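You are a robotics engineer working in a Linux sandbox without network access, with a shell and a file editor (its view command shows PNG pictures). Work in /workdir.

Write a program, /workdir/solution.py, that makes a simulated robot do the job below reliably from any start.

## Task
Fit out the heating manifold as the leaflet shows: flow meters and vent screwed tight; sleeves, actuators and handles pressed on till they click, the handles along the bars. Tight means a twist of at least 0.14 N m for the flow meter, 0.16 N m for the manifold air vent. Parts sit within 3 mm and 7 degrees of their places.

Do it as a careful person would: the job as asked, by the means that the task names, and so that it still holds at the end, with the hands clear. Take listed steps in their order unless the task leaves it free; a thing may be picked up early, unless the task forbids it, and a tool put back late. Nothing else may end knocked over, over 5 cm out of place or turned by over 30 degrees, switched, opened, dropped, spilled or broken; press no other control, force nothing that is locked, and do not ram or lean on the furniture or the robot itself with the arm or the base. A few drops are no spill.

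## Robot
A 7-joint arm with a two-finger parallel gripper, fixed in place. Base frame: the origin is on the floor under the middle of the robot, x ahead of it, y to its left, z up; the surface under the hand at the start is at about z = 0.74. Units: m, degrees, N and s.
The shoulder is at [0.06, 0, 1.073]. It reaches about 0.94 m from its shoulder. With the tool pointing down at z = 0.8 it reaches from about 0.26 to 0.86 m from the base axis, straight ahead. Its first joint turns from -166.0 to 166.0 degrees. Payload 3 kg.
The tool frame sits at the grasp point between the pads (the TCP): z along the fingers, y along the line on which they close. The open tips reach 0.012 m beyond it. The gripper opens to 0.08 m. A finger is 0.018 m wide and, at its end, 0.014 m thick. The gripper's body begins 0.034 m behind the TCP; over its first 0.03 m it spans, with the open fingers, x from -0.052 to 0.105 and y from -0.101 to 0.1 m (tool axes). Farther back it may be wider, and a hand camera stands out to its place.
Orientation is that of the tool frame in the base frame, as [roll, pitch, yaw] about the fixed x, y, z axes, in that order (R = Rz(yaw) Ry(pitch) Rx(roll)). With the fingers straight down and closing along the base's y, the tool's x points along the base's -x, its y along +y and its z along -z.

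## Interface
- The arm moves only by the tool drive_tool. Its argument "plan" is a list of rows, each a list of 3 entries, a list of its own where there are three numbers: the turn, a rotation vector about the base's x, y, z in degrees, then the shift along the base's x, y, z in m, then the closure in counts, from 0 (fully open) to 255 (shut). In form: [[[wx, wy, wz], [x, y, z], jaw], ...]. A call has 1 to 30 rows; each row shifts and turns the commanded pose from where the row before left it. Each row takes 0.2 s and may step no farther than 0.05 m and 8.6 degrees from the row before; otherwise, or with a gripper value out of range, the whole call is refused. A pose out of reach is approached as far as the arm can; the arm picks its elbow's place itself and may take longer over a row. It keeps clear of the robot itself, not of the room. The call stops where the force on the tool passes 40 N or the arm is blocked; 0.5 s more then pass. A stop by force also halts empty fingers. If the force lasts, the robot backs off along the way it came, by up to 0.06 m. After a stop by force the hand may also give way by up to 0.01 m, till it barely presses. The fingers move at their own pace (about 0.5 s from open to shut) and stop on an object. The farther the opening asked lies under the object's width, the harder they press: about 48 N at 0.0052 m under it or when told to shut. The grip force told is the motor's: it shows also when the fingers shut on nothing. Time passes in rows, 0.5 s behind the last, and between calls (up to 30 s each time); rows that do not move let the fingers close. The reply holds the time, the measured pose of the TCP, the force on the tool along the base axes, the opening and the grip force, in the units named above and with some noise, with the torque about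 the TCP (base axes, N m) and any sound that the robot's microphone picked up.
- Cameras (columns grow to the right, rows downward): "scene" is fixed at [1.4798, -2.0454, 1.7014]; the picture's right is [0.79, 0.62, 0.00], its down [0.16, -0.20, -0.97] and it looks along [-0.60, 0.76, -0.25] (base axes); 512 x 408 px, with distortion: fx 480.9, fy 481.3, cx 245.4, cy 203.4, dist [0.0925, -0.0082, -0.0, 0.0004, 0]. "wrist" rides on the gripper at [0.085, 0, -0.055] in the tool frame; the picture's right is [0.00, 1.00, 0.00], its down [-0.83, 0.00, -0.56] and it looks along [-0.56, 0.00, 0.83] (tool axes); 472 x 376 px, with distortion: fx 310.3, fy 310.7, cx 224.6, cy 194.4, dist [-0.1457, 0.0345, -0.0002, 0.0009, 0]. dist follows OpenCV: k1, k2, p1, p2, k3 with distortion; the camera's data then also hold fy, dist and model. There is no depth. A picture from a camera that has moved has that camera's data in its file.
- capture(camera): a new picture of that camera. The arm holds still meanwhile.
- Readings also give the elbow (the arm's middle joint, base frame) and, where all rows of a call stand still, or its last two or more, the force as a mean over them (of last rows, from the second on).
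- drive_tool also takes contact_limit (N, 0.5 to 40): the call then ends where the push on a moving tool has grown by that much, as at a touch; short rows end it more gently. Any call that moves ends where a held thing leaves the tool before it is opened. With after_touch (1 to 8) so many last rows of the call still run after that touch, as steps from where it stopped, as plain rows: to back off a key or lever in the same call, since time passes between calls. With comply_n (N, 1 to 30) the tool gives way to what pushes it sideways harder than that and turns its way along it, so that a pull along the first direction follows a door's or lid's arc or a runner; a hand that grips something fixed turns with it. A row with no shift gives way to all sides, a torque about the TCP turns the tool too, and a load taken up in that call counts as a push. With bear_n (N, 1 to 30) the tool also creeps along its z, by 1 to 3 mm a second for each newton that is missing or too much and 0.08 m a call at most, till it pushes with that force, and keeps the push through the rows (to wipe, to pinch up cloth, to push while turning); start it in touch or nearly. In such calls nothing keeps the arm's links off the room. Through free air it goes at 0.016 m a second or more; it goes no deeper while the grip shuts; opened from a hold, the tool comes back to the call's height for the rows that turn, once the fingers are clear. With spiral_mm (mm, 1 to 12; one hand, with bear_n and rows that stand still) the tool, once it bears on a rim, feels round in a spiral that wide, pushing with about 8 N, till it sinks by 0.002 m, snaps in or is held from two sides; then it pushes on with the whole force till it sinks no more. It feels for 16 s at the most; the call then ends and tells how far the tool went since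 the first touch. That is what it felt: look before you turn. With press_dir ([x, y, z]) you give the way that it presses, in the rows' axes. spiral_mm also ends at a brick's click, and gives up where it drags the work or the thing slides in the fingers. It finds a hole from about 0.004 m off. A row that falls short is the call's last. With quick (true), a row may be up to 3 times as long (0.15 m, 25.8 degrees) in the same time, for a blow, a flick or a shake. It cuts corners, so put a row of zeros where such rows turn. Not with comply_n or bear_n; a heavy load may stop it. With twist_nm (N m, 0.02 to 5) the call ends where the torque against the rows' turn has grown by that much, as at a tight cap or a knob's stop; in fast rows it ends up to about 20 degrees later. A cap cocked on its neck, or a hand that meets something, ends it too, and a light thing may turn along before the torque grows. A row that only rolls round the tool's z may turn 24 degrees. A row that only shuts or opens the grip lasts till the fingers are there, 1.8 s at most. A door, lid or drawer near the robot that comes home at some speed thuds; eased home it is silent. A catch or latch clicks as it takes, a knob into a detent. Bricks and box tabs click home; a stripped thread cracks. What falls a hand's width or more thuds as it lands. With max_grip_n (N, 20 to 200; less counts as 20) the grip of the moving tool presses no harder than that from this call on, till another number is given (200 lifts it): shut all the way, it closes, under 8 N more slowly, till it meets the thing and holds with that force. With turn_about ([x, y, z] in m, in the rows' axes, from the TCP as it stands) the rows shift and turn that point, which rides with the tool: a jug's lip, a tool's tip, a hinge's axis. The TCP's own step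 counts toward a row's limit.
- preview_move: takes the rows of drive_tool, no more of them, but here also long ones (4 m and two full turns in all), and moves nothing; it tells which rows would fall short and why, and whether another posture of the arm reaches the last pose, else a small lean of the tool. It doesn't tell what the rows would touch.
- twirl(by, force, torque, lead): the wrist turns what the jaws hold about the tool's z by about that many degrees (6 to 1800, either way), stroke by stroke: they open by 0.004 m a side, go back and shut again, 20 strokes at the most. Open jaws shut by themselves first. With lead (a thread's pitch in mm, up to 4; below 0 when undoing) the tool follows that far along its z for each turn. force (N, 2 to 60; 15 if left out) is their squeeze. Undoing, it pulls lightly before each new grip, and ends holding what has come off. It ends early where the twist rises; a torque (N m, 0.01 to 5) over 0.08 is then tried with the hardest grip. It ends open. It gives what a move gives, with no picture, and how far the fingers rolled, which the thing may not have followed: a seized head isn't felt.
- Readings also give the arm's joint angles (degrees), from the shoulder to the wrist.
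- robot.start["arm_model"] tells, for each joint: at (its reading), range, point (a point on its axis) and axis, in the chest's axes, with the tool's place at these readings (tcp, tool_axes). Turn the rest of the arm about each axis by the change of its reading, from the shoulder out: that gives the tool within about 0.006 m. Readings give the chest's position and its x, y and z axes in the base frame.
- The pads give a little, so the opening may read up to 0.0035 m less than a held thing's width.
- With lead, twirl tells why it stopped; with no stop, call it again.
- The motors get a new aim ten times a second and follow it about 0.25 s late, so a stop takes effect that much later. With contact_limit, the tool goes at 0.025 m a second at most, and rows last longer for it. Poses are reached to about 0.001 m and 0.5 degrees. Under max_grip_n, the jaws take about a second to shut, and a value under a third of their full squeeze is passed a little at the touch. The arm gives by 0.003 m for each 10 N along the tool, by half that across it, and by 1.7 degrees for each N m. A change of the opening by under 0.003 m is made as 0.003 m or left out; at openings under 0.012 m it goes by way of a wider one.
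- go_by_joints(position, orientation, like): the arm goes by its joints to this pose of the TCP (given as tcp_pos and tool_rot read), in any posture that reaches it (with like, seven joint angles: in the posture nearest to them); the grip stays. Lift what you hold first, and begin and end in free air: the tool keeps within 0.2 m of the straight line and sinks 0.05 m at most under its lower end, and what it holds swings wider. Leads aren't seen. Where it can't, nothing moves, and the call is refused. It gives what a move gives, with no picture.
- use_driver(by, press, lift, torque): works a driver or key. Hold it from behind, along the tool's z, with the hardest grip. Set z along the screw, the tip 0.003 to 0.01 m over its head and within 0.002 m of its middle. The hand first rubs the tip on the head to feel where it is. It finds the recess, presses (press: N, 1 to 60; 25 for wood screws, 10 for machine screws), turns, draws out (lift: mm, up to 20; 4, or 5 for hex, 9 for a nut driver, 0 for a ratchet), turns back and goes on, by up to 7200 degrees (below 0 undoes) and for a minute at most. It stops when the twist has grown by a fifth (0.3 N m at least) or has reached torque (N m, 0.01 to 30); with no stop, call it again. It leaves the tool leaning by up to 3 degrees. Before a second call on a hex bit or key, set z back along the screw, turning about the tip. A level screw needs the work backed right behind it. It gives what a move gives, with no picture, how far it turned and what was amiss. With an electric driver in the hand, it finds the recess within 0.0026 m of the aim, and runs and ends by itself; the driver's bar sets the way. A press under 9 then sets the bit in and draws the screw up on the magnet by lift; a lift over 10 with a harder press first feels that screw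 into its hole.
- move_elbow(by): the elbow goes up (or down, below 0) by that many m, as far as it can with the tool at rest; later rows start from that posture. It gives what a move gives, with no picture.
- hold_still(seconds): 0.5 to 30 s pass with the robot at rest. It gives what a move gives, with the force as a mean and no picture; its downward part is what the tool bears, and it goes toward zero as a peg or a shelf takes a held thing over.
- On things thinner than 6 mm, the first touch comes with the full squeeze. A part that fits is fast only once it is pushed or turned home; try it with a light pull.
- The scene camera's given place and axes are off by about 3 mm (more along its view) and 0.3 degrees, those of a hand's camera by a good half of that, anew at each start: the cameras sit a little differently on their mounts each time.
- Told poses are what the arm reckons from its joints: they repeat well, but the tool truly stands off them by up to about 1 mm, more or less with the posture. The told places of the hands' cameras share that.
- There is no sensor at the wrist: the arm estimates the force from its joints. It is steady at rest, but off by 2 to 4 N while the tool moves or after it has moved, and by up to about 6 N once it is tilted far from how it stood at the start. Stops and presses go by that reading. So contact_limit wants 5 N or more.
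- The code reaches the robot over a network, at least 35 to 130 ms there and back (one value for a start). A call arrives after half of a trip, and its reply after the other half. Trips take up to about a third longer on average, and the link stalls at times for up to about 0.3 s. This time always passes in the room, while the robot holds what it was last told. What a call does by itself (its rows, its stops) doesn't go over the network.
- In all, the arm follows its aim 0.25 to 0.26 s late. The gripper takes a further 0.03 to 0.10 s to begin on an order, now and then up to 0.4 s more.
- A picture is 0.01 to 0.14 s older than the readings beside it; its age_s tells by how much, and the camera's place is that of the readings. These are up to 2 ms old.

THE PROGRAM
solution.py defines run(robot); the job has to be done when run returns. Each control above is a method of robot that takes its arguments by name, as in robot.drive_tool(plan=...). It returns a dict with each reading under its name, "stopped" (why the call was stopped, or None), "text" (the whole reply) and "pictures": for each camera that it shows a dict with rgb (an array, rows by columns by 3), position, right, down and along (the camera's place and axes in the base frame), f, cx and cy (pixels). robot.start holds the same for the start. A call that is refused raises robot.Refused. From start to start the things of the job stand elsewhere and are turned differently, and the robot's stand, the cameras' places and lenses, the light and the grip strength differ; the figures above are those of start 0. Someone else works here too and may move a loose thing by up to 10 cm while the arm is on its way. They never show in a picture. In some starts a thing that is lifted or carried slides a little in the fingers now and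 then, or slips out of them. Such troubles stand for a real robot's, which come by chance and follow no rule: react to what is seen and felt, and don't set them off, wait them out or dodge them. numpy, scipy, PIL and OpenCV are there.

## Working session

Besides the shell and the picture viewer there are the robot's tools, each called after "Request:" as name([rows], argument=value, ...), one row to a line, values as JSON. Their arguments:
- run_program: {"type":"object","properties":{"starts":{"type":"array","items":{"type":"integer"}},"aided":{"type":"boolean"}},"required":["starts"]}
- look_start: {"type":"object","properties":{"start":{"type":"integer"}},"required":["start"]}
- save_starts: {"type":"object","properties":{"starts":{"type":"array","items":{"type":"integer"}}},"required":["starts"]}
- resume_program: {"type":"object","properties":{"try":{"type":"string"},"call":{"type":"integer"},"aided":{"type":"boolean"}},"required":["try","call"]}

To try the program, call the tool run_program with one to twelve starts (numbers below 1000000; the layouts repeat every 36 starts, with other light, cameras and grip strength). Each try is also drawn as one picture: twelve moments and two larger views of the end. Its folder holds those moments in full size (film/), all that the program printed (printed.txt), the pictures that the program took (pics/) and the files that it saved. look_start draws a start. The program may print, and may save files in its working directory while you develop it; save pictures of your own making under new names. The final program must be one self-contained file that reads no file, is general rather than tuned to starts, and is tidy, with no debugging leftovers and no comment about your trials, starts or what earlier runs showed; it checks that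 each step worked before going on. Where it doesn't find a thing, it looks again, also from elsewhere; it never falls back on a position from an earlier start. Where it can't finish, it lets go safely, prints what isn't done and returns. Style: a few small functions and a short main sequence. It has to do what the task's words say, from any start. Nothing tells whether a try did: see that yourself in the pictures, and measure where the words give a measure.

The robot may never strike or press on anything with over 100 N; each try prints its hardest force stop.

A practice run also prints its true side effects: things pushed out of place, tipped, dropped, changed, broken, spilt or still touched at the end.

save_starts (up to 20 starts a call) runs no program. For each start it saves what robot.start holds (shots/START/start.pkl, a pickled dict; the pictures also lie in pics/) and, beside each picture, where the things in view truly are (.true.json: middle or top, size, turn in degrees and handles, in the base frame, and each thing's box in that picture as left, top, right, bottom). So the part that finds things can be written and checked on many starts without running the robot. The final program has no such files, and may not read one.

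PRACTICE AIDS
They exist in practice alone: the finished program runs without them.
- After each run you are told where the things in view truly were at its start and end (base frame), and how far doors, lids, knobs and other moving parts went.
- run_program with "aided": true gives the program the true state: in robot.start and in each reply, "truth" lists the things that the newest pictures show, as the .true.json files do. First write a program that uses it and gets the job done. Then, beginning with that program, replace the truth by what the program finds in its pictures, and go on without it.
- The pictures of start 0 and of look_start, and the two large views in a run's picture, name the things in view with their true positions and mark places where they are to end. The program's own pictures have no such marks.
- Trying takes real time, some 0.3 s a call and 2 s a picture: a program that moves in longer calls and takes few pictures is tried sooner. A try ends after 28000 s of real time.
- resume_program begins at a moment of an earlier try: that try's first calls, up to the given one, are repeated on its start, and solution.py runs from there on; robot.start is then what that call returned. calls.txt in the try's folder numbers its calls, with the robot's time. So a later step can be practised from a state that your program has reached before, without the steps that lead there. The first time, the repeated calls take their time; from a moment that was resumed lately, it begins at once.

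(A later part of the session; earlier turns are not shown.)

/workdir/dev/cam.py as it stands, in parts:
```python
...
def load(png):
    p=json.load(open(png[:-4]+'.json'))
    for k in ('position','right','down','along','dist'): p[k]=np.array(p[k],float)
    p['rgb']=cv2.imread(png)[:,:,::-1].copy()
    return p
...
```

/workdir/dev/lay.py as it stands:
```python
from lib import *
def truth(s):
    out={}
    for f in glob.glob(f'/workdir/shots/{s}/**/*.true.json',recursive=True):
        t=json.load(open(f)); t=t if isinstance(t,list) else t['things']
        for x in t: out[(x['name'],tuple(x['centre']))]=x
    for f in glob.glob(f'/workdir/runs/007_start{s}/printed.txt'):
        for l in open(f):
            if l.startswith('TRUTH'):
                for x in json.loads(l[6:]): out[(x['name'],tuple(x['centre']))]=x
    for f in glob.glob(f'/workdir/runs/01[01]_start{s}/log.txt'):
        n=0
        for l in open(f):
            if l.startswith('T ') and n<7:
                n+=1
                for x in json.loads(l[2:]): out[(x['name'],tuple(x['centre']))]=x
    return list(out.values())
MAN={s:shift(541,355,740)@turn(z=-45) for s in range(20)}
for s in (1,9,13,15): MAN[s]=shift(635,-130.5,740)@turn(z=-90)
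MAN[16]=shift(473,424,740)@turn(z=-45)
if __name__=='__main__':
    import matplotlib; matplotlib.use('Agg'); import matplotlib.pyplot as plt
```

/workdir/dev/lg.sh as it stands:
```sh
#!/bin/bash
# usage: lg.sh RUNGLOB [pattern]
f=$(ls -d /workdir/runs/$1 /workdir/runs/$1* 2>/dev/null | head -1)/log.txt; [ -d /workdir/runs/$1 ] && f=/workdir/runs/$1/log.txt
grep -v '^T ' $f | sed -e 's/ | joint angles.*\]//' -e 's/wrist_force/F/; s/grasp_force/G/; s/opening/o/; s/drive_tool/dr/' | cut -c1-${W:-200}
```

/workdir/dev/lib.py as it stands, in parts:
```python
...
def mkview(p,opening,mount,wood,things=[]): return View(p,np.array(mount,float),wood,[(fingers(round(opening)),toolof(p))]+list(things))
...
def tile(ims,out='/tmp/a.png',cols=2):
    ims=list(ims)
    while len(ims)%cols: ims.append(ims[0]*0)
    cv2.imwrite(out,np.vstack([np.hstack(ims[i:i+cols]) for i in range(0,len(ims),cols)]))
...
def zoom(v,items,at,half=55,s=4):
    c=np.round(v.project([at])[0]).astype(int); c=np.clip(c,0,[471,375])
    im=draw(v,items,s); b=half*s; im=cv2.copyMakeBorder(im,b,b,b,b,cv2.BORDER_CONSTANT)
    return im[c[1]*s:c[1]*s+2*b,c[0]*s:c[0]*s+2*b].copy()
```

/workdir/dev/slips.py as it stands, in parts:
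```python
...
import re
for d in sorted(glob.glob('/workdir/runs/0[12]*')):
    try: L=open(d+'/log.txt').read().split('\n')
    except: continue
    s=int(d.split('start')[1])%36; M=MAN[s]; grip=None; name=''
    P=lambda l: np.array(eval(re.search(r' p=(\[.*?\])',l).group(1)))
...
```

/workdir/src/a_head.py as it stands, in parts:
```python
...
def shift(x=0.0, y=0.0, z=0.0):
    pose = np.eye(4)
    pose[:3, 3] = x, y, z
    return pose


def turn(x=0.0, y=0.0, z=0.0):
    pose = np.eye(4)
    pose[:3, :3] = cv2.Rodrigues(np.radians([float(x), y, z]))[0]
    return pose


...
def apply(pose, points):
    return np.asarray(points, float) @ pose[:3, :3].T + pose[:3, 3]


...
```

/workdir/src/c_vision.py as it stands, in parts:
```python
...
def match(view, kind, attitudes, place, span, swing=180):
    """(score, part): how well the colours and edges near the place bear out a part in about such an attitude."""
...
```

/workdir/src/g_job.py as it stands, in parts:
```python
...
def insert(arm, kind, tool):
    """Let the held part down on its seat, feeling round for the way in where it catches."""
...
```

Request:
run_program(starts=[20,26,29,27], aided=true)

```text
start 20: the program ran to its end; ended at 1391 s after 544 calls; force stops 1, the hardest at 40 N; side effects: none; picture: runs/030_start20/film.png
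truly, at the start (base frame, m): valve insert middle [0.205, 0.589, 0.761], turned -38.0 degrees; valve insert middle [0.258, 0.547, 0.761], turned -21.0 degrees; valve insert middle [0.311, 0.505, 0.761], turned -4.0 degrees; red thermometer middle [0.289, 0.696, 0.757], turned -38.0 degrees; blue thermometer middle [0.342, 0.653, 0.757], turned -38.0 degrees; valve actuator middle [0.74, 0.459, 0.767], turned -26.0 degrees; flow meter middle [0.247, 0.642, 0.777], turned -38.0 degrees; locking sleeve middle [0.53, 0.187, 0.755], turned -46.0 degrees; valve actuator middle [0.736, 0.287, 0.767], turned -68.0 degrees; flow meter middle [0.3, 0.6, 0.777], turned -38.0 degrees; locking sleeve middle [0.647, 0.248, 0.755], turned -48.0 degrees; valve actuator middle [0.908, 0.173, 0.767], turned -29.0 degrees; flow meter middle [0.353, 0.558, 0.777], turned -38.0 degrees; locking sleeve middle [0.652, 0.077, 0.755], turned -20.0 degrees; manifold air vent middle [0.396, 0.611, 0.778], turned -38.0 degrees; red butterfly handle middle [0.594, 0.152, 0.751], turned -50.0 degrees
truly, at the end (base frame, m): red thermometer middle [0.425, 0.399, 0.831], turned -13.0 degrees; blue thermometer middle [0.499, 0.473, 0.831], turned -15.0 degrees; valve actuator middle [0.539, 0.433, 0.848], turned -102.0 degrees; locking sleeve middle [0.504, 0.32, 0.835], turned 36.0 degrees; valve actuator middle [0.578, 0.394, 0.848], turned 37.0 degrees; locking sleeve middle [0.465, 0.359, 0.835], turned 126.0 degrees; valve actuator middle [0.617, 0.355, 0.848], turned -46.0 degrees; locking sleeve middle [0.543, 0.282, 0.835], turned 60.0 degrees; manifold air vent middle [0.584, 0.241, 0.853], turned 2.0 degrees; red butterfly handle middle [0.38, 0.444, 0.835], turned -45.0 degrees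; blue butterfly handle middle [0.454, 0.518, 0.835], turned -45.0 degrees; drilled parts board middle [0.3, 0.6, 0.749], turned -38.0 degrees; manifold leaflet middle [0.546, 0.774, 0.873], turned -47.0 degrees
Looking again, as stopped in row 6: the held thing left the tool; the commanded pose is now the measured one.
The valve insert has shifted between the pads.
Looking again, as the blue handle is not where it was seen.
The red handle has shifted between the pads.
The manifold is fitted out.
real 4157 s

start 26: the program ran to its end; ended at 1532 s after 653 calls; force stops 0; side effects: none; picture: runs/030_start26/film.png
truly, at the start (base frame, m): valve insert middle [0.036, 0.673, 0.761], turned -27.0 degrees; valve insert middle [0.097, 0.642, 0.761], turned -10.0 degrees; valve insert middle [0.158, 0.612, 0.761], turned 7.0 degrees; red thermometer middle [0.097, 0.795, 0.757], turned -27.0 degrees; blue thermometer middle [0.158, 0.764, 0.757], turned -27.0 degrees; valve actuator middle [0.628, 0.588, 0.767], turned -34.0 degrees; flow meter middle [0.066, 0.734, 0.777], turned -27.0 degrees; locking sleeve middle [0.64, 0.477, 0.755], turned -27.0 degrees; valve actuator middle [0.586, 0.532, 0.767], turned -15.0 degrees; flow meter middle [0.127, 0.703, 0.777], turned -27.0 degrees; locking sleeve middle [0.624, 0.363, 0.755], turned -45.0 degrees; valve actuator middle [0.748, 0.445, 0.767], turned -47.0 degrees; flow meter middle [0.188, 0.673, 0.777], turned -27.0 degrees; locking sleeve middle [0.504, 0.345, 0.755], turned -32.0 degrees; manifold air vent middle [0.218, 0.734, 0.778], turned -27.0 degrees; red butterfly handle middle [0.366, 0.393, 0.751], turned 1.0 degrees
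truly, at the end (base frame, m): red thermometer middle [0.284, 0.611, 0.831], turned -31.0 degrees; blue thermometer middle [0.357, 0.686, 0.831], turned -44.0 degrees; valve actuator middle [0.436, 0.606, 0.848], turned -125.0 degrees; locking sleeve middle [0.363, 0.532, 0.835], turned 55.0 degrees; valve actuator middle [0.475, 0.567, 0.848], turned 76.0 degrees; locking sleeve middle [0.324, 0.571, 0.835], turned 20.0 degrees; valve actuator middle [0.397, 0.645, 0.848], turned -119.0 degrees; locking sleeve middle [0.402, 0.494, 0.835], turned 14.0 degrees; manifold air vent middle [0.443, 0.453, 0.853], turned -10.0 degrees; red butterfly handle middle [0.239, 0.656, 0.835], turned 135.0 degrees; blue butterfly handle middle [0.313, 0.73, 0.835], turned -44.0 degrees; drilled parts board middle [0.127, 0.703, 0.749], turned -27.0 degrees; manifold leaflet middle [0.361, 1.0, 0.873], turned -36.0 degrees
Looking again, as stopped in row 19: the held thing left the tool; the commanded pose is now the measured one.
The valve insert has shifted between the pads.
Looking again, as stopped in row 4: the held thing left the tool; the commanded pose is now the measured one.
Looking again, as the red handle is not where it was seen.
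The blue handle has shifted between the pads.
Trying again, as the blue handle is not along the bar.
The blue handle has shifted between the pads.
The manifold is fitted out.
real 4644 s

start 29: the program ran to its end; ended at 1130 s after 432 calls; force stops 0; side effects: none; picture: runs/030_start29/film.png
truly, at the start (base frame, m): valve insert middle [0.185, 0.511, 0.761], turned -7.0 degrees; valve insert middle [0.253, 0.503, 0.761], turned 10.0 degrees; valve insert middle [0.32, 0.495, 0.761], turned 27.0 degrees; red thermometer middle [0.201, 0.646, 0.757], turned -7.0 degrees; blue thermometer middle [0.269, 0.638, 0.757], turned -7.0 degrees; valve actuator middle [0.649, 0.263, 0.767], turned -41.0 degrees; flow meter middle [0.193, 0.578, 0.777], turned -7.0 degrees; locking sleeve middle [0.694, 0.213, 0.755], turned -53.0 degrees; valve actuator middle [0.758, 0.324, 0.767], turned -46.0 degrees; flow meter middle [0.261, 0.57, 0.777], turned -7.0 degrees; locking sleeve middle [0.692, 0.082, 0.755], turned -81.0 degrees; valve actuator middle [0.867, 0.286, 0.767], turned -7.0 degrees; flow meter middle [0.328, 0.562, 0.777], turned -7.0 degrees; locking sleeve middle [0.752, 0.108, 0.755], turned -67.0 degrees; manifold air vent middle [0.336, 0.63, 0.778], turned -7.0 degrees; red butterfly handle middle [0.63, 0.128, 0.751], turned 0.0 degrees
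truly, at the end (base frame, m): red thermometer middle [0.425, 0.4, 0.831], turned 8.0 degrees; blue thermometer middle [0.498, 0.473, 0.831], turned -1.0 degrees; valve actuator middle [0.539, 0.433, 0.848], turned 34.0 degrees; locking sleeve middle [0.465, 0.359, 0.835], turned -32.0 degrees; valve actuator middle [0.578, 0.394, 0.848], turned 29.0 degrees; locking sleeve middle [0.504, 0.32, 0.835], turned 2.0 degrees; valve actuator middle [0.617, 0.355, 0.848], turned -25.0 degrees; locking sleeve middle [0.543, 0.281, 0.835], turned 15.0 degrees; manifold air vent middle [0.584, 0.24, 0.853], turned 19.0 degrees; red butterfly handle middle [0.38, 0.444, 0.835], turned 132.0 degrees; blue butterfly handle middle [0.454, 0.518, 0.835], turned 134.0 degrees; drilled parts board middle [0.261, 0.57, 0.749], turned -7.0 degrees; manifold leaflet middle [0.538, 0.762, 0.873], turned -27.0 degrees
The red handle has shifted between the pads.
The red handle has shifted between the pads.
The manifold is fitted out.
real 3532 s

start 27: the program ran to its end; ended at 804 s after 359 calls; force stops 0; side effects: none; picture: runs/030_start27/film.png
truly, at the start (base frame, m): red thermometer middle [0.222, 0.642, 0.757], turned -60.0 degrees; blue thermometer middle [0.256, 0.583, 0.757], turned -60.0 degrees; valve actuator middle [0.76, 0.317, 0.767], turned -63.0 degrees; flow meter middle [0.163, 0.609, 0.777], turned -60.0 degrees; locking sleeve middle [0.701, 0.374, 0.755], turned -40.0 degrees; valve actuator middle [0.843, 0.308, 0.767], turned -39.0 degrees; flow meter middle [0.197, 0.55, 0.777], turned -60.0 degrees; locking sleeve middle [0.676, 0.205, 0.755], turned -14.0 degrees; valve actuator middle [0.869, 0.196, 0.767], turned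 -34.0 degrees; flow meter middle [0.231, 0.491, 0.777], turned -60.0 degrees; locking sleeve middle [0.743, 0.18, 0.755], turned -22.0 degrees; manifold air vent middle [0.29, 0.524, 0.778], turned -60.0 degrees; red butterfly handle middle [0.565, 0.163, 0.751], turned 2.0 degrees; blue butterfly handle middle [0.596, 0.081, 0.751], turned -76.0 degrees
truly, at the end (base frame, m): valve insert middle [0.617, 0.356, 0.835], turned -105.0 degrees; valve insert middle [0.577, 0.393, 0.835], turned 75.0 degrees; red thermometer middle [0.222, 0.642, 0.757], turned -60.0 degrees; blue thermometer middle [0.256, 0.583, 0.757], turned -60.0 degrees; valve actuator middle [0.76, 0.317, 0.767], turned -63.0 degrees; flow meter middle [0.163, 0.609, 0.777], turned -60.0 degrees; locking sleeve middle [0.701, 0.374, 0.755], turned -40.0 degrees; valve actuator middle [0.357, 0.279, 0.767], turned -100.0 degrees; flow meter middle [0.197, 0.55, 0.777], turned -60.0 degrees; locking sleeve middle [0.676, 0.205, 0.755], turned -14.0 degrees; valve actuator middle [0.869, 0.196, 0.767], turned -34.0 degrees; flow meter middle [0.231, 0.491, 0.777], turned -60.0 degrees; locking sleeve middle [0.743, 0.18, 0.755], turned -22.0 degrees; manifold air vent middle [0.29, 0.524, 0.778], turned -60.0 degrees; red butterfly handle middle [0.565, 0.163, 0.751], turned 2.0 degrees; blue butterfly handle middle [0.596, 0.081, 0.751], turned -76.0 degrees
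Looking again, as stopped in row 15: the held thing left the tool; the commanded pose is now the measured one.
Looking again, as stopped in row 10: the held thing left the tool; the commanded pose is now the measured one.
Stopped, as no valve insert is to be found.
Not fitted: valve insert, flow meter, flow meter, flow meter, air vent, sleeve, sleeve, sleeve, actuator, actuator, actuator, blue thermometer, red thermometer, blue handle, red handle
real 2303 s
```

```bash
cd /workdir/dev; python3 - <<'EOF'
import re
s=open('slips.py').read()
s=s.replace("glob.glob('/workdir/runs/0[12]*')","glob.glob('/workdir/runs/'+sys.argv[1]+'*')").replace("s=int(d.split('start')[1])%36; M=MAN[s]; grip=None; name=''","m=[re.match(r'# measured <(\\S+) (\\S+) (\\S+) y(\\S+)',l) for l in L if l.startswith('# measured')]\n    if not m: continue\n    M=shift(*map(float,m[0].groups()[:3]))@turn(z=float(m[0].group(4))); grip=None; name=''")
open('slips.py','w').write(s)
EOF
python3 slips.py 030 | cut -c1-200; W=170 ./lg.sh 030_start27 | grep -n -B6 -A14 "MISHAP" | cut -c1-230 | head -80
```

```text
/030_start20 valve insert from [-402, -74] slip [-377, -14] up 87 moved 64 end ([-373, -20], '90', 7) []
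/030_start26 valve insert from [-266, -163] slip [-56, -69] up 112 moved 230 end ([-51, -124], '0.0', 56) ['heard: thud ']
/030_start26 sleeve from [234, 106] slip [0, -140] up 152 moved 339 end None ['heard: thud ']
/030_start27 valve insert from [-398, -173] slip [-110, -192] up 74 moved 289 end ([-168, -143], '90', 76) []
/030_start27 valve insert from [88, -232] slip [-7, -155] up 70 moved 121 end None []
129-80 dr {'plan': 2} t=190.1 p=[137.7, 514.9, 817.9] r=[-180.0, -0.2, 15.2] F: [1.1, 2.4, 1.7] | o: 0.0378 | G: 0.2
130-81 dr {'plan': 1} t=190.9 p=[138.6, 515.7, 818.0] r=[179.7, 0.2, 15.7] F: [0.4, 1.0, 2.4] | o: 0.0378 | G: 0.0
131-82 dr {'plan': 12, 'contact_limit': 7} t=193.9 p=[138.4, 516.1, 772.5] r=[-179.6, 0.1, 15.7] F: [1.1, -0.6, 0.8] | o: 0.0378 | G: 0.0
132-83 dr {'plan': 1, 'max_grip_n': 45} t=195.0 p=[138.2, 516.2, 772.6] r=[180.0, -0.2, 15.8] F: [0.7, -0.9, 1.5] | mean force: [0.92, -0.82, 1.26] | o: 0.0195 | G: 45.2
133-84 dr {'plan': 4} t=196.4 p=[138.8, 516.2, 793.4] r=[180.0, -0.2, 15.7] F: [1.7, 0.6, -1.7] | o: 0.0195 | G: 44.7
134-85 dr {'plan': 30} t=201.0 p=[327.7, 298.6, 846.4] r=[180.0, 0.1, -11.6] F: [1.6, 0.3, 1.1] | o: 0.0 | G: 35.2 | stopped in row 15: the held thing left the tool; the comm
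135:# MISHAP stopped in row 15: the held thing left the tool; the commanded pose is now the measured one
136-86 dr {'plan': 1} t=202.1 p=[327.6, 298.6, 846.3] r=[180.0, 0.1, -11.6] F: [1.5, 0.5, 1.3] | mean force: [1.52, 0.53, 1.32] | o: 0.0109 | G: 0.1
137-87 dr {'plan': 7} t=204.1 p=[327.3, 298.6, 970.6] r=[180.0, 0.1, -11.6] F: [1.6, 1.2, 0.6] | o: 0.0109 | G: 0.1
138-88 dr {'plan': 7} t=206.7 p=[575.4, 396.4, 970.1] r=[179.5, -10.0, -45.1] F: [0.7, 1.0, -0.1] | o: 0.08 | G: 0.0
139-89 dr {'plan': 2} t=207.7 p=[575.4, 396.5, 920.8] r=[-179.4, -10.0, -45.2] F: [0.8, 1.0, 0.1] | o: 0.08 | G: 0.1
140-90 capture
141-# on seat valve insert 1.04 1.11 1.00
142-91 dr {'plan': 12} t=211.3 p=[230.7, 625.6, 1067.0] r=[179.9, -34.2, -45.2] F: [1.7, -0.1, 2.5] | o: 0.08 | G: 0.0
143-92 dr {'plan': 1} t=212.2 p=[230.8, 625.6, 1066.7] r=[179.8, -34.1, -45.0] F: [1.3, -0.8, 2.4] | o: 0.08 | G: 0.1
144-93 capture
145-# identify valve insert 0:0.44 90:0.35 0:0.45 <107.1 577.5 758.0 y-62.9 l0.0> | err [-64.9, 120.5, -0.1] yaw -26.0 tilt 0
146-# identify valve insert 0:0.35 90:0.29 0:0.36 <139.6 520.8 758.0 y-40.5 l0.0> | err [-32.4, 63.8, -0.1] yaw -26.0 tilt 0
147-# identify valve insert 0:1.58 90:0.91 0:1.50 <172.6 456.3 758.0 y-76.4 l0.0> | err [0.6, -0.7, -0.1] yaw -26.0 tilt 0
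148-# identify flow meter 0:1.97 98:0.69 0:1.97 <163.5 608.3 758.0 y-62.0 l0.0> | err [0.5, -0.7, 0.0] yaw -60.0 tilt 0
149-# identify flow meter 0:2.08 98:0.70 0:2.09 <197.4 549.2 758.0 y-55.0 l0.0> | err [0.4, -0.8, 0.0] yaw -60.0 tilt 0
--
239-# plan valve insert 485.51 <439.4 131.0 757.4 y-2.0 l135> -45.00 38
240-142 dr {'plan': 2} t=390.9 p=[439.7, 131.4, 803.4] r=[179.9, -44.8, 178.0] F: [1.0, 2.2, -2.6] | o: 0.0386 | G: 0.1
241-143 dr {'plan': 12, 'contact_limit': 7} t=393.9 p=[439.2, 131.0, 757.5] r=[179.9, -44.8, 178.0] F: [0.2, 2.9, 0.0] | o: 0.0386 | G: 0.1
242-144 dr {'plan': 1, 'max_grip_n': 45} t=395.0 p=[439.2, 131.0, 757.5] r=[179.9, -44.8, 178.0] F: [0.1, 2.9, 0.2] | mean force: [0.14, 2.9, 0.04] | o: 0.0222 | G: 45.9
243-145 dr {'plan': 2} t=396.1 p=[439.0, 130.8, 763.6] r=[179.9, -44.8, 178.0] F: [0.3, 2.6, -1.4] | o: 0.0222 | G: 45.5
244-146 dr {'plan': 22} t=399.5 p=[426.8, 251.6, 827.6] r=[-179.8, -10.3, -140.5] F: [-1.4, -0.4, 1.2] | o: 0.0 | G: 31.0 | stopped in row 10: the held thing left the tool; t
245:# MISHAP stopped in row 10: the held thing left the tool; the commanded pose is now the measured one
246-147 dr {'plan': 1} t=400.3 p=[427.4, 251.4, 828.2] r=[-179.8, -10.3, -140.6] F: [-1.6, 0.7, 1.1] | mean force: [-1.63, 0.66, 0.95] | o: 0.0109 | G: 0.0
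247-148 dr {'plan': 8} t=402.5 p=[426.3, 251.4, 969.2] r=[-179.8, -10.3, -140.6] F: [1.4, 2.4, -0.3] | o: 0.0109 | G: 0.1
248-149 dr {'plan': 14} t=406.5 p=[537.3, 436.2, 970.1] r=[179.9, -10.1, -44.8] F: [-0.4, 0.3, -0.7] | o: 0.08 | G: 0.1
249-150 go_by_joints {'position': [0.5361951921469722, 0.43542069033186004, 0.97], 'orientation': [180.0, -10.000000000000002, -45.09283134738749], 'like': [44.73817378213294
250-151 dr {'plan': 2} t=408.8 p=[536.3, 435.1, 920.4] r=[179.9, -10.1, -45.0] F: [1.0, 1.3, 1.0] | o: 0.08 | G: 0.1
251-152 capture
252-# on seat valve insert 1.08 1.18 1.17
253-153 dr {'plan': 11} t=412.3 p=[231.4, 624.7, 1067.2] r=[-179.8, -34.1, -45.5] F: [2.6, 0.9, 1.8] | o: 0.08 | G: 0.2
254-154 dr {'plan': 1} t=413.2 p=[230.8, 625.8, 1066.3] r=[-179.9, -34.0, -44.8] F: [1.4, 1.5, 1.7] | o: 0.08 | G: 0.1
255-155 capture
256-# identify valve insert 0:0.40 89:0.32 0:0.39 <107.0 577.6 758.0 y-71.7 l0.0>
257-# identify valve insert 0:0.24 89:0.21 0:0.26 <143.8 515.1 758.0 y-65.6 l0.0>
258-# identify valve insert 0:0.36 90:0.25 0:0.36 <172.0 459.7 758.0 y-33.5 l0.0>
259-# identify flow meter 0:1.99 98:0.70 0:1.99 <163.4 608.3 758.0 y-63.7 l0.0> | err [0.4, -0.7, -0.0] yaw -60.0 tilt 0
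```

View /workdir/runs/030_start27/film.png

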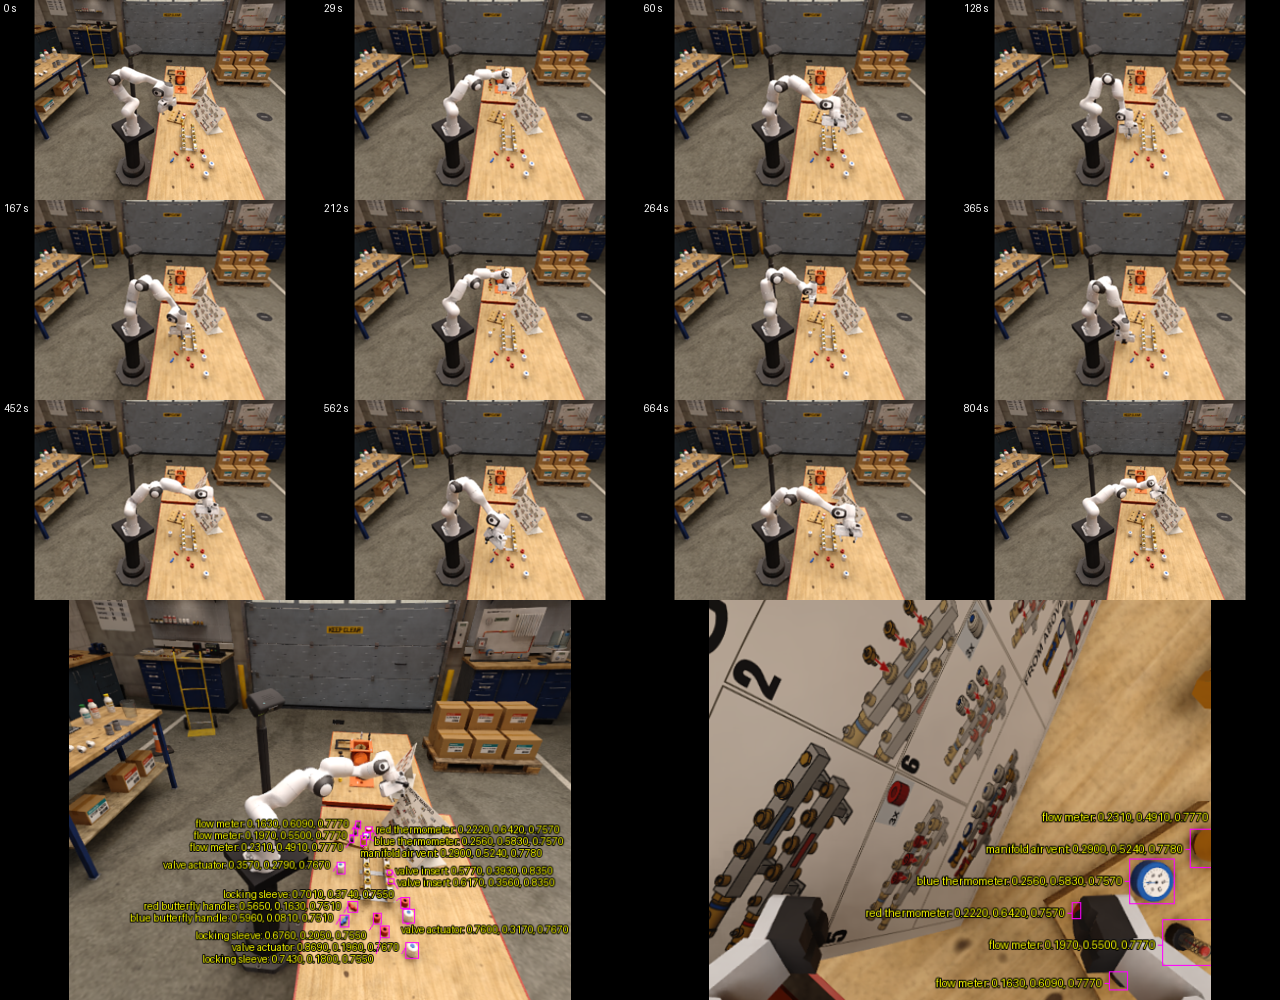

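```bash
cd /workdir/dev; ls ../runs/030_start27/pics | grep -c png; python3 - <<'EOF'
import json,re,numpy as np
L=open('/workdir/runs/030_start27/log.txt').read().split('\n'); n=0;k=0
for l in L:
    m=re.match(r'(\d+) capture',l)
    if m: n=int(m.group(1));k+=1
    if l.startswith('T ') and n>146:
        print(n,k,[(t['centre'],t['tilt']) for t in json.loads(l[2:]) if t['name']=='valve insert' and t['centre'][2]<0.8],end='; ')
EOF
ls ../runs/030_start27/pics | grep png | sed -n '28,45p' | tr '\n' ' '
```

```text
97
152 30 [([0.516, 0.289, 0.75], 90)]; 155 31 []; 158 32 []; 161 33 [([0.516, 0.289, 0.75], 90)]; 164 34 []; 167 35 [([0.516, 0.289, 0.75], 90)]; 170 36 []; 173 37 [([0.516, 0.289, 0.75], 90)]; 176 38 []; 179 39 [([0.516, 0.289, 0.75], 90)]; 182 40 [([0.516, 0.289, 0.75], 90)]; 185 41 []; 188 42 [([0.516, 0.289, 0.75], 90)]; 191 43 [([0.516, 0.289, 0.75], 90)]; 194 44 [([0.516, 0.289, 0.75], 90)]; 197 45 []; 200 46 [([0.516, 0.289, 0.75], 90)]; 203 47 [([0.516, 0.289, 0.75], 90)]; 206 48 [([0.516, 0.289, 0.75], 90)]; 209 49 []; 212 50 [([0.516, 0.289, 0.75], 90)]; 215 51 []; 218 52 [([0.516, 0.289, 0.75], 90)]; 221 53 []; 224 54 []; 227 55 []; 230 56 [([0.516, 0.289, 0.75], 90)]; 234 57 []; 237 58 []; 241 59 []; 244 60 []; 248 61 []; 252 62 []; 255 63 [([0.516, 0.289, 0.75], 90)]; 258 64 []; 261 65 []; 264 66 [([0.516, 0.289, 0.75], 90)]; 267 67 []; 270 68 [([0.516, 0.289, 0.75], 90)]; 274 69 []; 277 70 [([0.516, 0.289, 0.75], 90)]; 281 71 []; 284 72 [([0.516, 0.289, 0.75], 90)]; 287 73 [([0.516, 0.289, 0.75], 90)]; 290 74 []; 293 75 [([0.516, 0.289, 0.75], 90)]; 296 76 [([0.516, 0.289, 0.75], 90)]; 299 77 [([0.516, 0.289, 0.75], 90)]; 302 78 []; 305 79 [([0.516, 0.289, 0.75], 90)]; 308 80 [([0.516, 0.289, 0.75], 90)]; 311 81 [([0.516, 0.289, 0.75], 90)]; 314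 82 []; 317 83 [([0.516, 0.289, 0.75], 90)]; 320 84 []; 323 85 [([0.516, 0.289, 0.75], 90)]; 326 86 []; 329 87 []; 332 88 []; 336 89 [([0.516, 0.289, 0.75], 90)]; 339 90 []; 342 91 []; 346 92 []; 349 93 []; 353 94 []; 357 95 []; 144_wrist.png 155_wrist.png 163_wrist.png 168_wrist.png 180_wrist.png 183_wrist.png 187_wrist.png 190_wrist.png 194_wrist.png 197_wrist.png 200_wrist.png 203_wrist.png 207_wrist.png 210_wrist.png 213_wrist.png 216_wrist.png 219_wrist.png 222_wrist.png 
```

```bash
cd /workdir/dev; cat > /tmp/v.py <<'EOF'
import sys; sys.path.insert(0,'/workdir/dev')
from lib import *
fs=sorted(glob.glob('/workdir/runs/030_start27/pics/*_wrist.png'))
M=shift(541,357,740)@turn(z=-45); print(apply(inv(M),(516,289,750)))
ims=[]
for k in (30,33,35,37,39,40,42,43,44,46,47,48):
    p=load(fs[k]); v=mkview(p,80,np.zeros(6),np.zeros(3)); ims.append(zoom(v,[],(516,289,750),45,3))
tile(ims,cols=4)
EOF
python3 /tmp/v.py
```

```text
[ 30.41 -65.76  10.  ]
```

View /tmp/a.png

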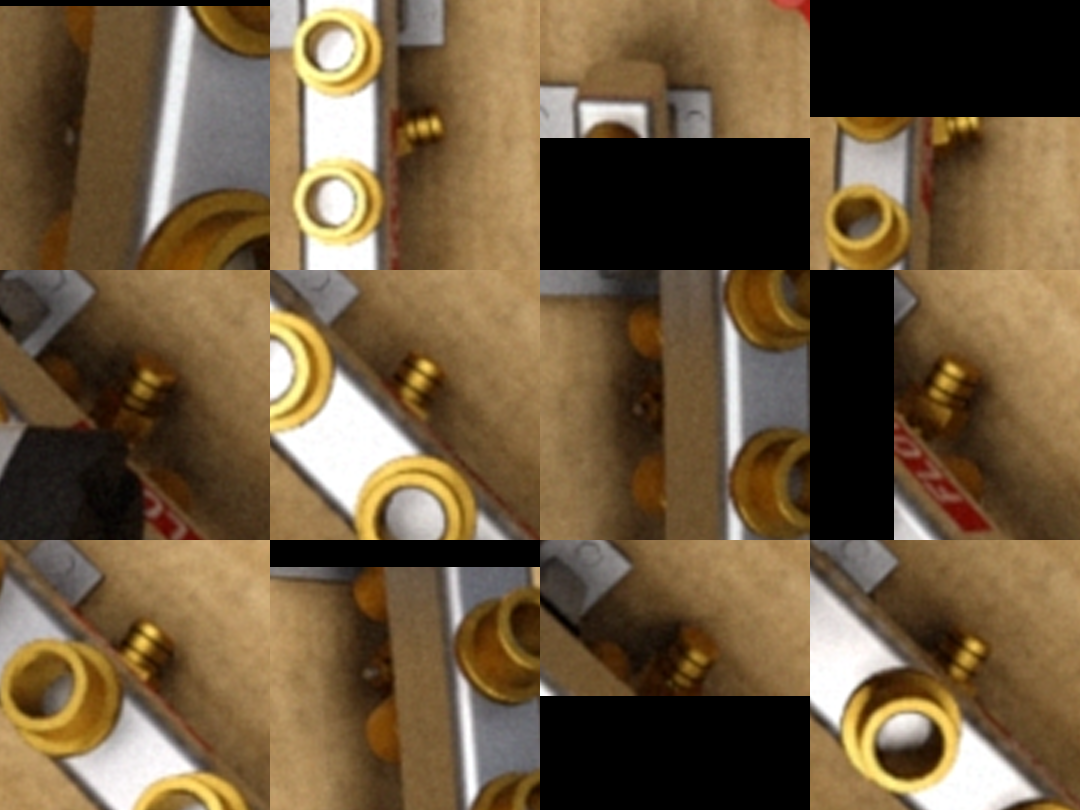

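```bash
cd /workdir/dev; cat moves.py | head -30; python3 moves.py 030 2>&1 | cut -c1-220 | head -40
```

```text
from lay import *
import re
# things whose true place changed between captures without being gripped
for d in sorted(glob.glob(f'/workdir/runs/{sys.argv[1]}*')):
    seen=[]; out=[]; grips=[]; n=0; p=None
    for l in open(d+'/log.txt'):
        if re.match(r'\d+ ',l): n=int(l.split()[0])
        if ' p=[' in l:
            p=np.array(json.loads(re.search(r'p=(\[.*?\])',l).group(1))); g=float(re.search(r'grasp_force: ([\d.-]+)',l).group(1))
            if g>10: grips.append(p)
        if l.startswith('T '):
            for t in json.loads(l[2:]):
                c=np.array(t['centre'])*1000
                if not any(s[0]==t['name'] and norm(s[1]-c)<5 for s in seen):
                    if n>20 and not any(norm(g-c)<45 for g in grips) and 'leaflet' not in t['name']: out.append('%s@%d%s t%d'%(t['name'].split()[-1][:5],n,c.round().astype(int).tolist(),t['tilt']))
                    seen.append((t['name'],c))
    print(d.split('/')[-1],' '.join(out))
030_start20 inser@99[266, 609, 768] t90 handl@482[692, -32, 751] t0
030_start26 inser@102[265, 514, 750] t90 sleev@305[193, 543, 755] t0
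030_start27 inser@90[319, 377, 750] t81 inser@152[516, 289, 750] t90
030_start29 
```

```bash
cd /workdir/dev; for r in 030_start20 030_start26 030_start29; do echo == $r; W=190 ./lg.sh $r | grep -E "handle|^# held|MISHAP|RETRY" | grep -v "^# identify [a-z]* handle 0:0\.[0-4]" | tail -22 | cut -c1-190; done
```

```text
== 030_start20
# held 0.53 <577.9 394.4 883.8 y104.9 l0.9> before 0.53 slid 0.92 lean 0.64 | err [-0.2, -0.1, -1.3] yaw 37.0 tilt 1
# held 0.59 <538.3 432.3 885.9 y-75.1 l1.0> before 0.58 slid 0.88 lean 0.69 | err [0.4, -1.1, -0.1] yaw -101.0 tilt 1
# held 0.79 <499.1 470.9 887.3 y-15.3 l0.2> before 0.80 slid 1.16 lean 0.37 | err [0.1, -1.1, 0.2] yaw -15.0 tilt 0
# held 0.80 <424.7 399.3 887.9 y0.2 l0.7> before 0.80 slid 0.92 lean 0.43 | err [0.8, -0.7, -0.2] yaw -13.0 tilt 0
# plan blue handle 5.35 <751.2 39.9 755.0 y117.9 l180> 0.00 38
# MISHAP the blue handle is not where it was seen
# on seat blue handle 0.05 0.04 0.06
# identify red handle 0:0.60 89:0.58 179:0.63 <164.1 274.7 740.0 y111.3 l0.0> | err [-429.9, 122.7, -0.2] yaw -50.0 tilt 0
# identify blue handle 0:1.71 89:1.29 179:1.23 <692.9 -33.2 740.0 y122.3 l0.0> | err [0.9, -1.2, -0.3] yaw -57.0 tilt 0
# identify red handle 0:1.93 90:1.29 179:1.61 <594.3 151.4 740.0 y130.4 l0.0> | err [0.3, -0.6, -0.3] yaw -50.0 tilt 0
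# identify red handle 0:0.66 90:0.38 179:0.54 <356.0 86.3 740.0 y114.8 l0.0> | err [-238.0, -65.7, -0.3] yaw -50.0 tilt 0
# plan blue handle 5.88 <692.9 -33.2 755.0 y122.3 l180> 0.00 38
# identify blue handle 0:2.16 90:1.02 179:1.33 0:2.16 <691.8 -32.9 740.0 y123.3 l0.0> | err [-0.2, -0.9, -0.2] yaw -57.0 tilt 0
# plan blue handle 5.93 <691.8 -32.9 755.0 y123.3 l180> 0.00 38
# held 0.66 <454.6 517.1 872.2 y135.0 l0.7> before 0.66 slid 0.80 lean 0.58 | err [0.5, -0.8, -0.0] yaw -45.0 tilt 1
# held 0.66 <454.7 516.7 825.9 y134.6 l0.3> before 0.66 slid 0.73 lean 0.52 | err [0.7, -1.2, 0.7] yaw -45.0 tilt 1
# plan red handle 5.27 <594.3 151.4 755.0 y130.4 l180> 0.00 38
# identify red handle 0:2.20 89:1.08 179:1.54 0:2.22 <594.0 151.7 740.0 y130.3 l0.0> | err [0.0, -0.3, -0.3] yaw -50.0 tilt 0
# plan red handle 5.26 <594.0 151.7 755.0 y130.3 l180> 0.00 38
# held 0.66 <379.6 443.9 871.1 y118.6 l0.6> before 0.37 slid 22.29 lean 0.60 | err [0.5, -0.0, -0.1] yaw -61.0 tilt 0
# held 0.64 <380.5 443.8 872.3 y135.2 l0.3> before 0.64 slid 0.56 lean 0.21 | err [0.5, -0.2, 0.1] yaw -45.0 tilt 1
# held 0.56 <382.3 443.0 825.9 y135.6 l1.1> before 0.58 slid 1.54 lean 1.06 | err [1.1, -0.8, 0.7] yaw -45.0 tilt 1
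== 030_start26
# held 0.62 <435.6 607.1 884.5 y-89.8 l0.2> before 0.61 slid 0.44 lean 0.30 | err [-0.3, 1.1, -0.5] yaw -124.0 tilt 1
# held 0.61 <397.4 647.0 884.6 y-74.9 l1.1> before 0.59 slid 1.38 lean 0.87 | err [-0.6, 0.5, 0.5] yaw -118.0 tilt 1
# held 0.80 <357.8 685.2 889.3 y-45.2 l0.5> before 0.80 slid 1.49 lean 0.27 | err [-0.2, 0.2, 1.2] yaw -44.0 tilt 0
# held 0.81 <284.3 611.0 889.1 y-30.5 l0.2> before 0.81 slid 1.60 lean 0.24 | err [-0.7, -0.0, 1.0] yaw -32.0 tilt 0
# plan blue handle 3.37 <469.2 310.0 755.0 y130.6 l180> 0.00 38
# identify blue handle 0:2.13 89:1.00 179:1.52 0:2.13 <468.7 309.1 740.0 y130.9 l0.0> | err [-0.3, 1.1, -0.2] yaw -49.0 tilt 0
# plan blue handle 3.39 <468.7 309.1 755.0 y130.9 l180> 0.00 38
# held 0.72 <314.6 730.8 873.0 y135.1 l0.8> before 0.69 slid 1.96 lean 0.83 | err [0.5, -0.1, 0.8] yaw -45.0 tilt 0
# held 0.57 <311.4 731.3 824.5 y144.1 l0.2> before 0.32 slid 13.06 lean 0.35 | err [-1.6, 1.3, -0.7] yaw -34.0 tilt 0
# RETRY the blue handle is not along the bar
# held 0.67 <314.5 728.9 873.7 y136.3 l2.3> before 0.63 slid 3.44 lean 2.20 | err [0.2, 0.2, 0.4] yaw -43.0 tilt 0
# held 0.69 <312.9 731.5 871.7 y135.1 l1.9> before 0.67 slid 2.45 lean 1.85 | err [-0.8, 0.2, 0.4] yaw -45.0 tilt 2
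# held 0.63 <312.9 729.1 826.6 y135.0 l1.4> before 0.64 slid 1.51 lean 0.94 | err [0.7, -0.8, 1.3] yaw -44.0 tilt 1
# plan red handle 313.57 <366.8 394.8 755.0 y90.9 l180> 0.00 68
# identify red handle 0:2.33 90:1.45 179:1.24 0:2.33 <366.5 393.8 740.0 y0.7 l0.0> | err [0.5, 0.8, -0.3] yaw 1.0 tilt 0
# plan red handle 313.58 <366.5 393.8 755.0 y90.7 l180> 0.00 68
# held 0.66 <268.5 440.1 780.4 y44.7 l0.5> before 0.66 slid 0.65 lean 0.71 | err [-0.6, 1.2, -0.9] yaw 45.0 tilt 0
# plan red handle 4.00 <268.4 439.5 755.0 y44.8 l180> 0.00 38
# identify red handle 0:2.23 89:1.02 179:1.62 0:2.23 <269.1 438.8 740.0 y44.3 l0.0> | err [0.1, -0.2, -0.2] yaw 45.0 tilt 0
# plan red handle 4.02 <269.1 438.8 755.0 y44.3 l180> 0.00 38
# held 0.68 <240.6 655.8 873.0 y134.6 l0.9> before 0.67 slid 1.80 lean 1.19 | err [0.5, -0.0, 0.8] yaw 135.0 tilt 0
# held 0.64 <239.8 655.4 826.4 y135.1 l1.0> before 0.63 slid 2.11 lean 1.05 | err [0.6, -0.6, 1.2] yaw 135.0 tilt 0
== 030_start29
# held 0.51 <502.8 321.6 881.2 y15.1 l3.3> before 0.52 slid 3.62 lean 3.04 | err [-2.9, 2.5, -2.8] yaw 4.0 tilt 0
# held 0.60 <464.3 358.4 886.7 y-0.1 l2.5> before 0.59 slid 3.70 lean 2.71 | err [0.9, -2.3, 2.7] yaw 2.0 tilt 0
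# held 0.50 <582.2 241.1 883.9 y-0.0 l1.0> before 0.40 slid 1.59 lean 0.81 | err [-1.0, 0.8, -0.8] yaw 11.0 tilt 1
# held 0.79 <540.2 283.2 894.5 y89.7 l0.5> before 0.76 slid 2.94 lean 0.63 | err [-0.8, 1.3, -0.6] yaw 14.0 tilt 0
# held 0.84 <502.9 321.1 894.3 y89.8 l0.1> before 0.83 slid 1.69 lean 0.35 | err [-1.1, 1.1, -0.8] yaw 2.0 tilt 0
# held 0.84 <464.6 360.3 893.4 y15.2 l0.2> before 0.84 slid 1.67 lean 0.21 | err [-1.4, 0.4, 0.3] yaw -32.0 tilt 0
# held 0.52 <614.8 355.4 883.4 y-15.2 l0.5> before 0.52 slid 1.22 lean 0.52 | err [-1.0, 0.4, -0.7] yaw -25.0 tilt 0
# held 0.53 <575.4 394.3 884.6 y74.9 l0.9> before 0.53 slid 0.88 lean 0.39 | err [-1.2, 0.2, -0.4] yaw 29.0 tilt 1
# held 0.57 <536.4 433.7 884.5 y75.1 l0.9> before 0.57 slid 0.80 lean 0.38 | err [-0.3, 0.4, -0.5] yaw 34.0 tilt 0
# held 0.82 <498.1 471.9 888.6 y0.1 l0.3> before 0.82 slid 1.53 lean 0.38 | err [-0.9, -0.1, 0.5] yaw -1.0 tilt 0
# held 0.81 <423.8 398.9 887.5 y15.0 l0.6> before 0.81 slid 0.63 lean 0.31 | err [-0.2, -0.1, 0.4] yaw 8.0 tilt 0
# plan blue handle 6.32 <807.0 169.1 755.0 y-31.4 l180> 0.00 38
# identify blue handle 0:2.02 89:1.06 179:1.39 0:2.02 <806.5 169.4 740.0 y149.0 l0.0> | err [0.5, 0.4, -0.2] yaw -32.0 tilt 0
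# plan blue handle 6.30 <806.5 169.4 755.0 y-31.0 l180> 0.00 38
# held 0.70 <453.2 516.3 873.2 y-45.5 l1.0> before 0.67 slid 3.27 lean 1.12 | err [-0.0, -0.6, 0.9] yaw 135.0 tilt 0
# held 0.69 <454.1 516.7 826.2 y-45.9 l0.5> before 0.67 slid 2.60 lean 0.56 | err [0.1, -0.2, 0.9] yaw 134.0 tilt 0
# plan red handle 98.73 <630.2 128.2 755.0 y0.6 l170> -10.00 32
# identify red handle 0:2.10 89:1.03 179:1.61 0:2.10 <629.5 128.8 740.0 y0.6 l0.0> | err [-0.5, 0.8, -0.3] yaw 0.0 tilt 0
# plan red handle 98.73 <629.5 128.8 755.0 y0.6 l170> -10.00 32
# held 0.49 <377.3 446.5 869.3 y128.7 l0.8> before 0.35 slid 9.05 lean 0.90 | err [-2.6, 2.5, -3.0] yaw 130.0 tilt 0
# held 0.62 <383.7 441.1 876.3 y136.2 l3.1> before 0.50 slid 6.26 lean 3.39 | err [0.2, -0.5, 1.0] yaw 136.0 tilt 1
# held 0.66 <378.6 444.1 871.2 y135.2 l1.1> before 0.65 slid 1.37 lean 1.04 | err [-0.2, -1.0, 1.0] yaw 135.0 tilt 3
```

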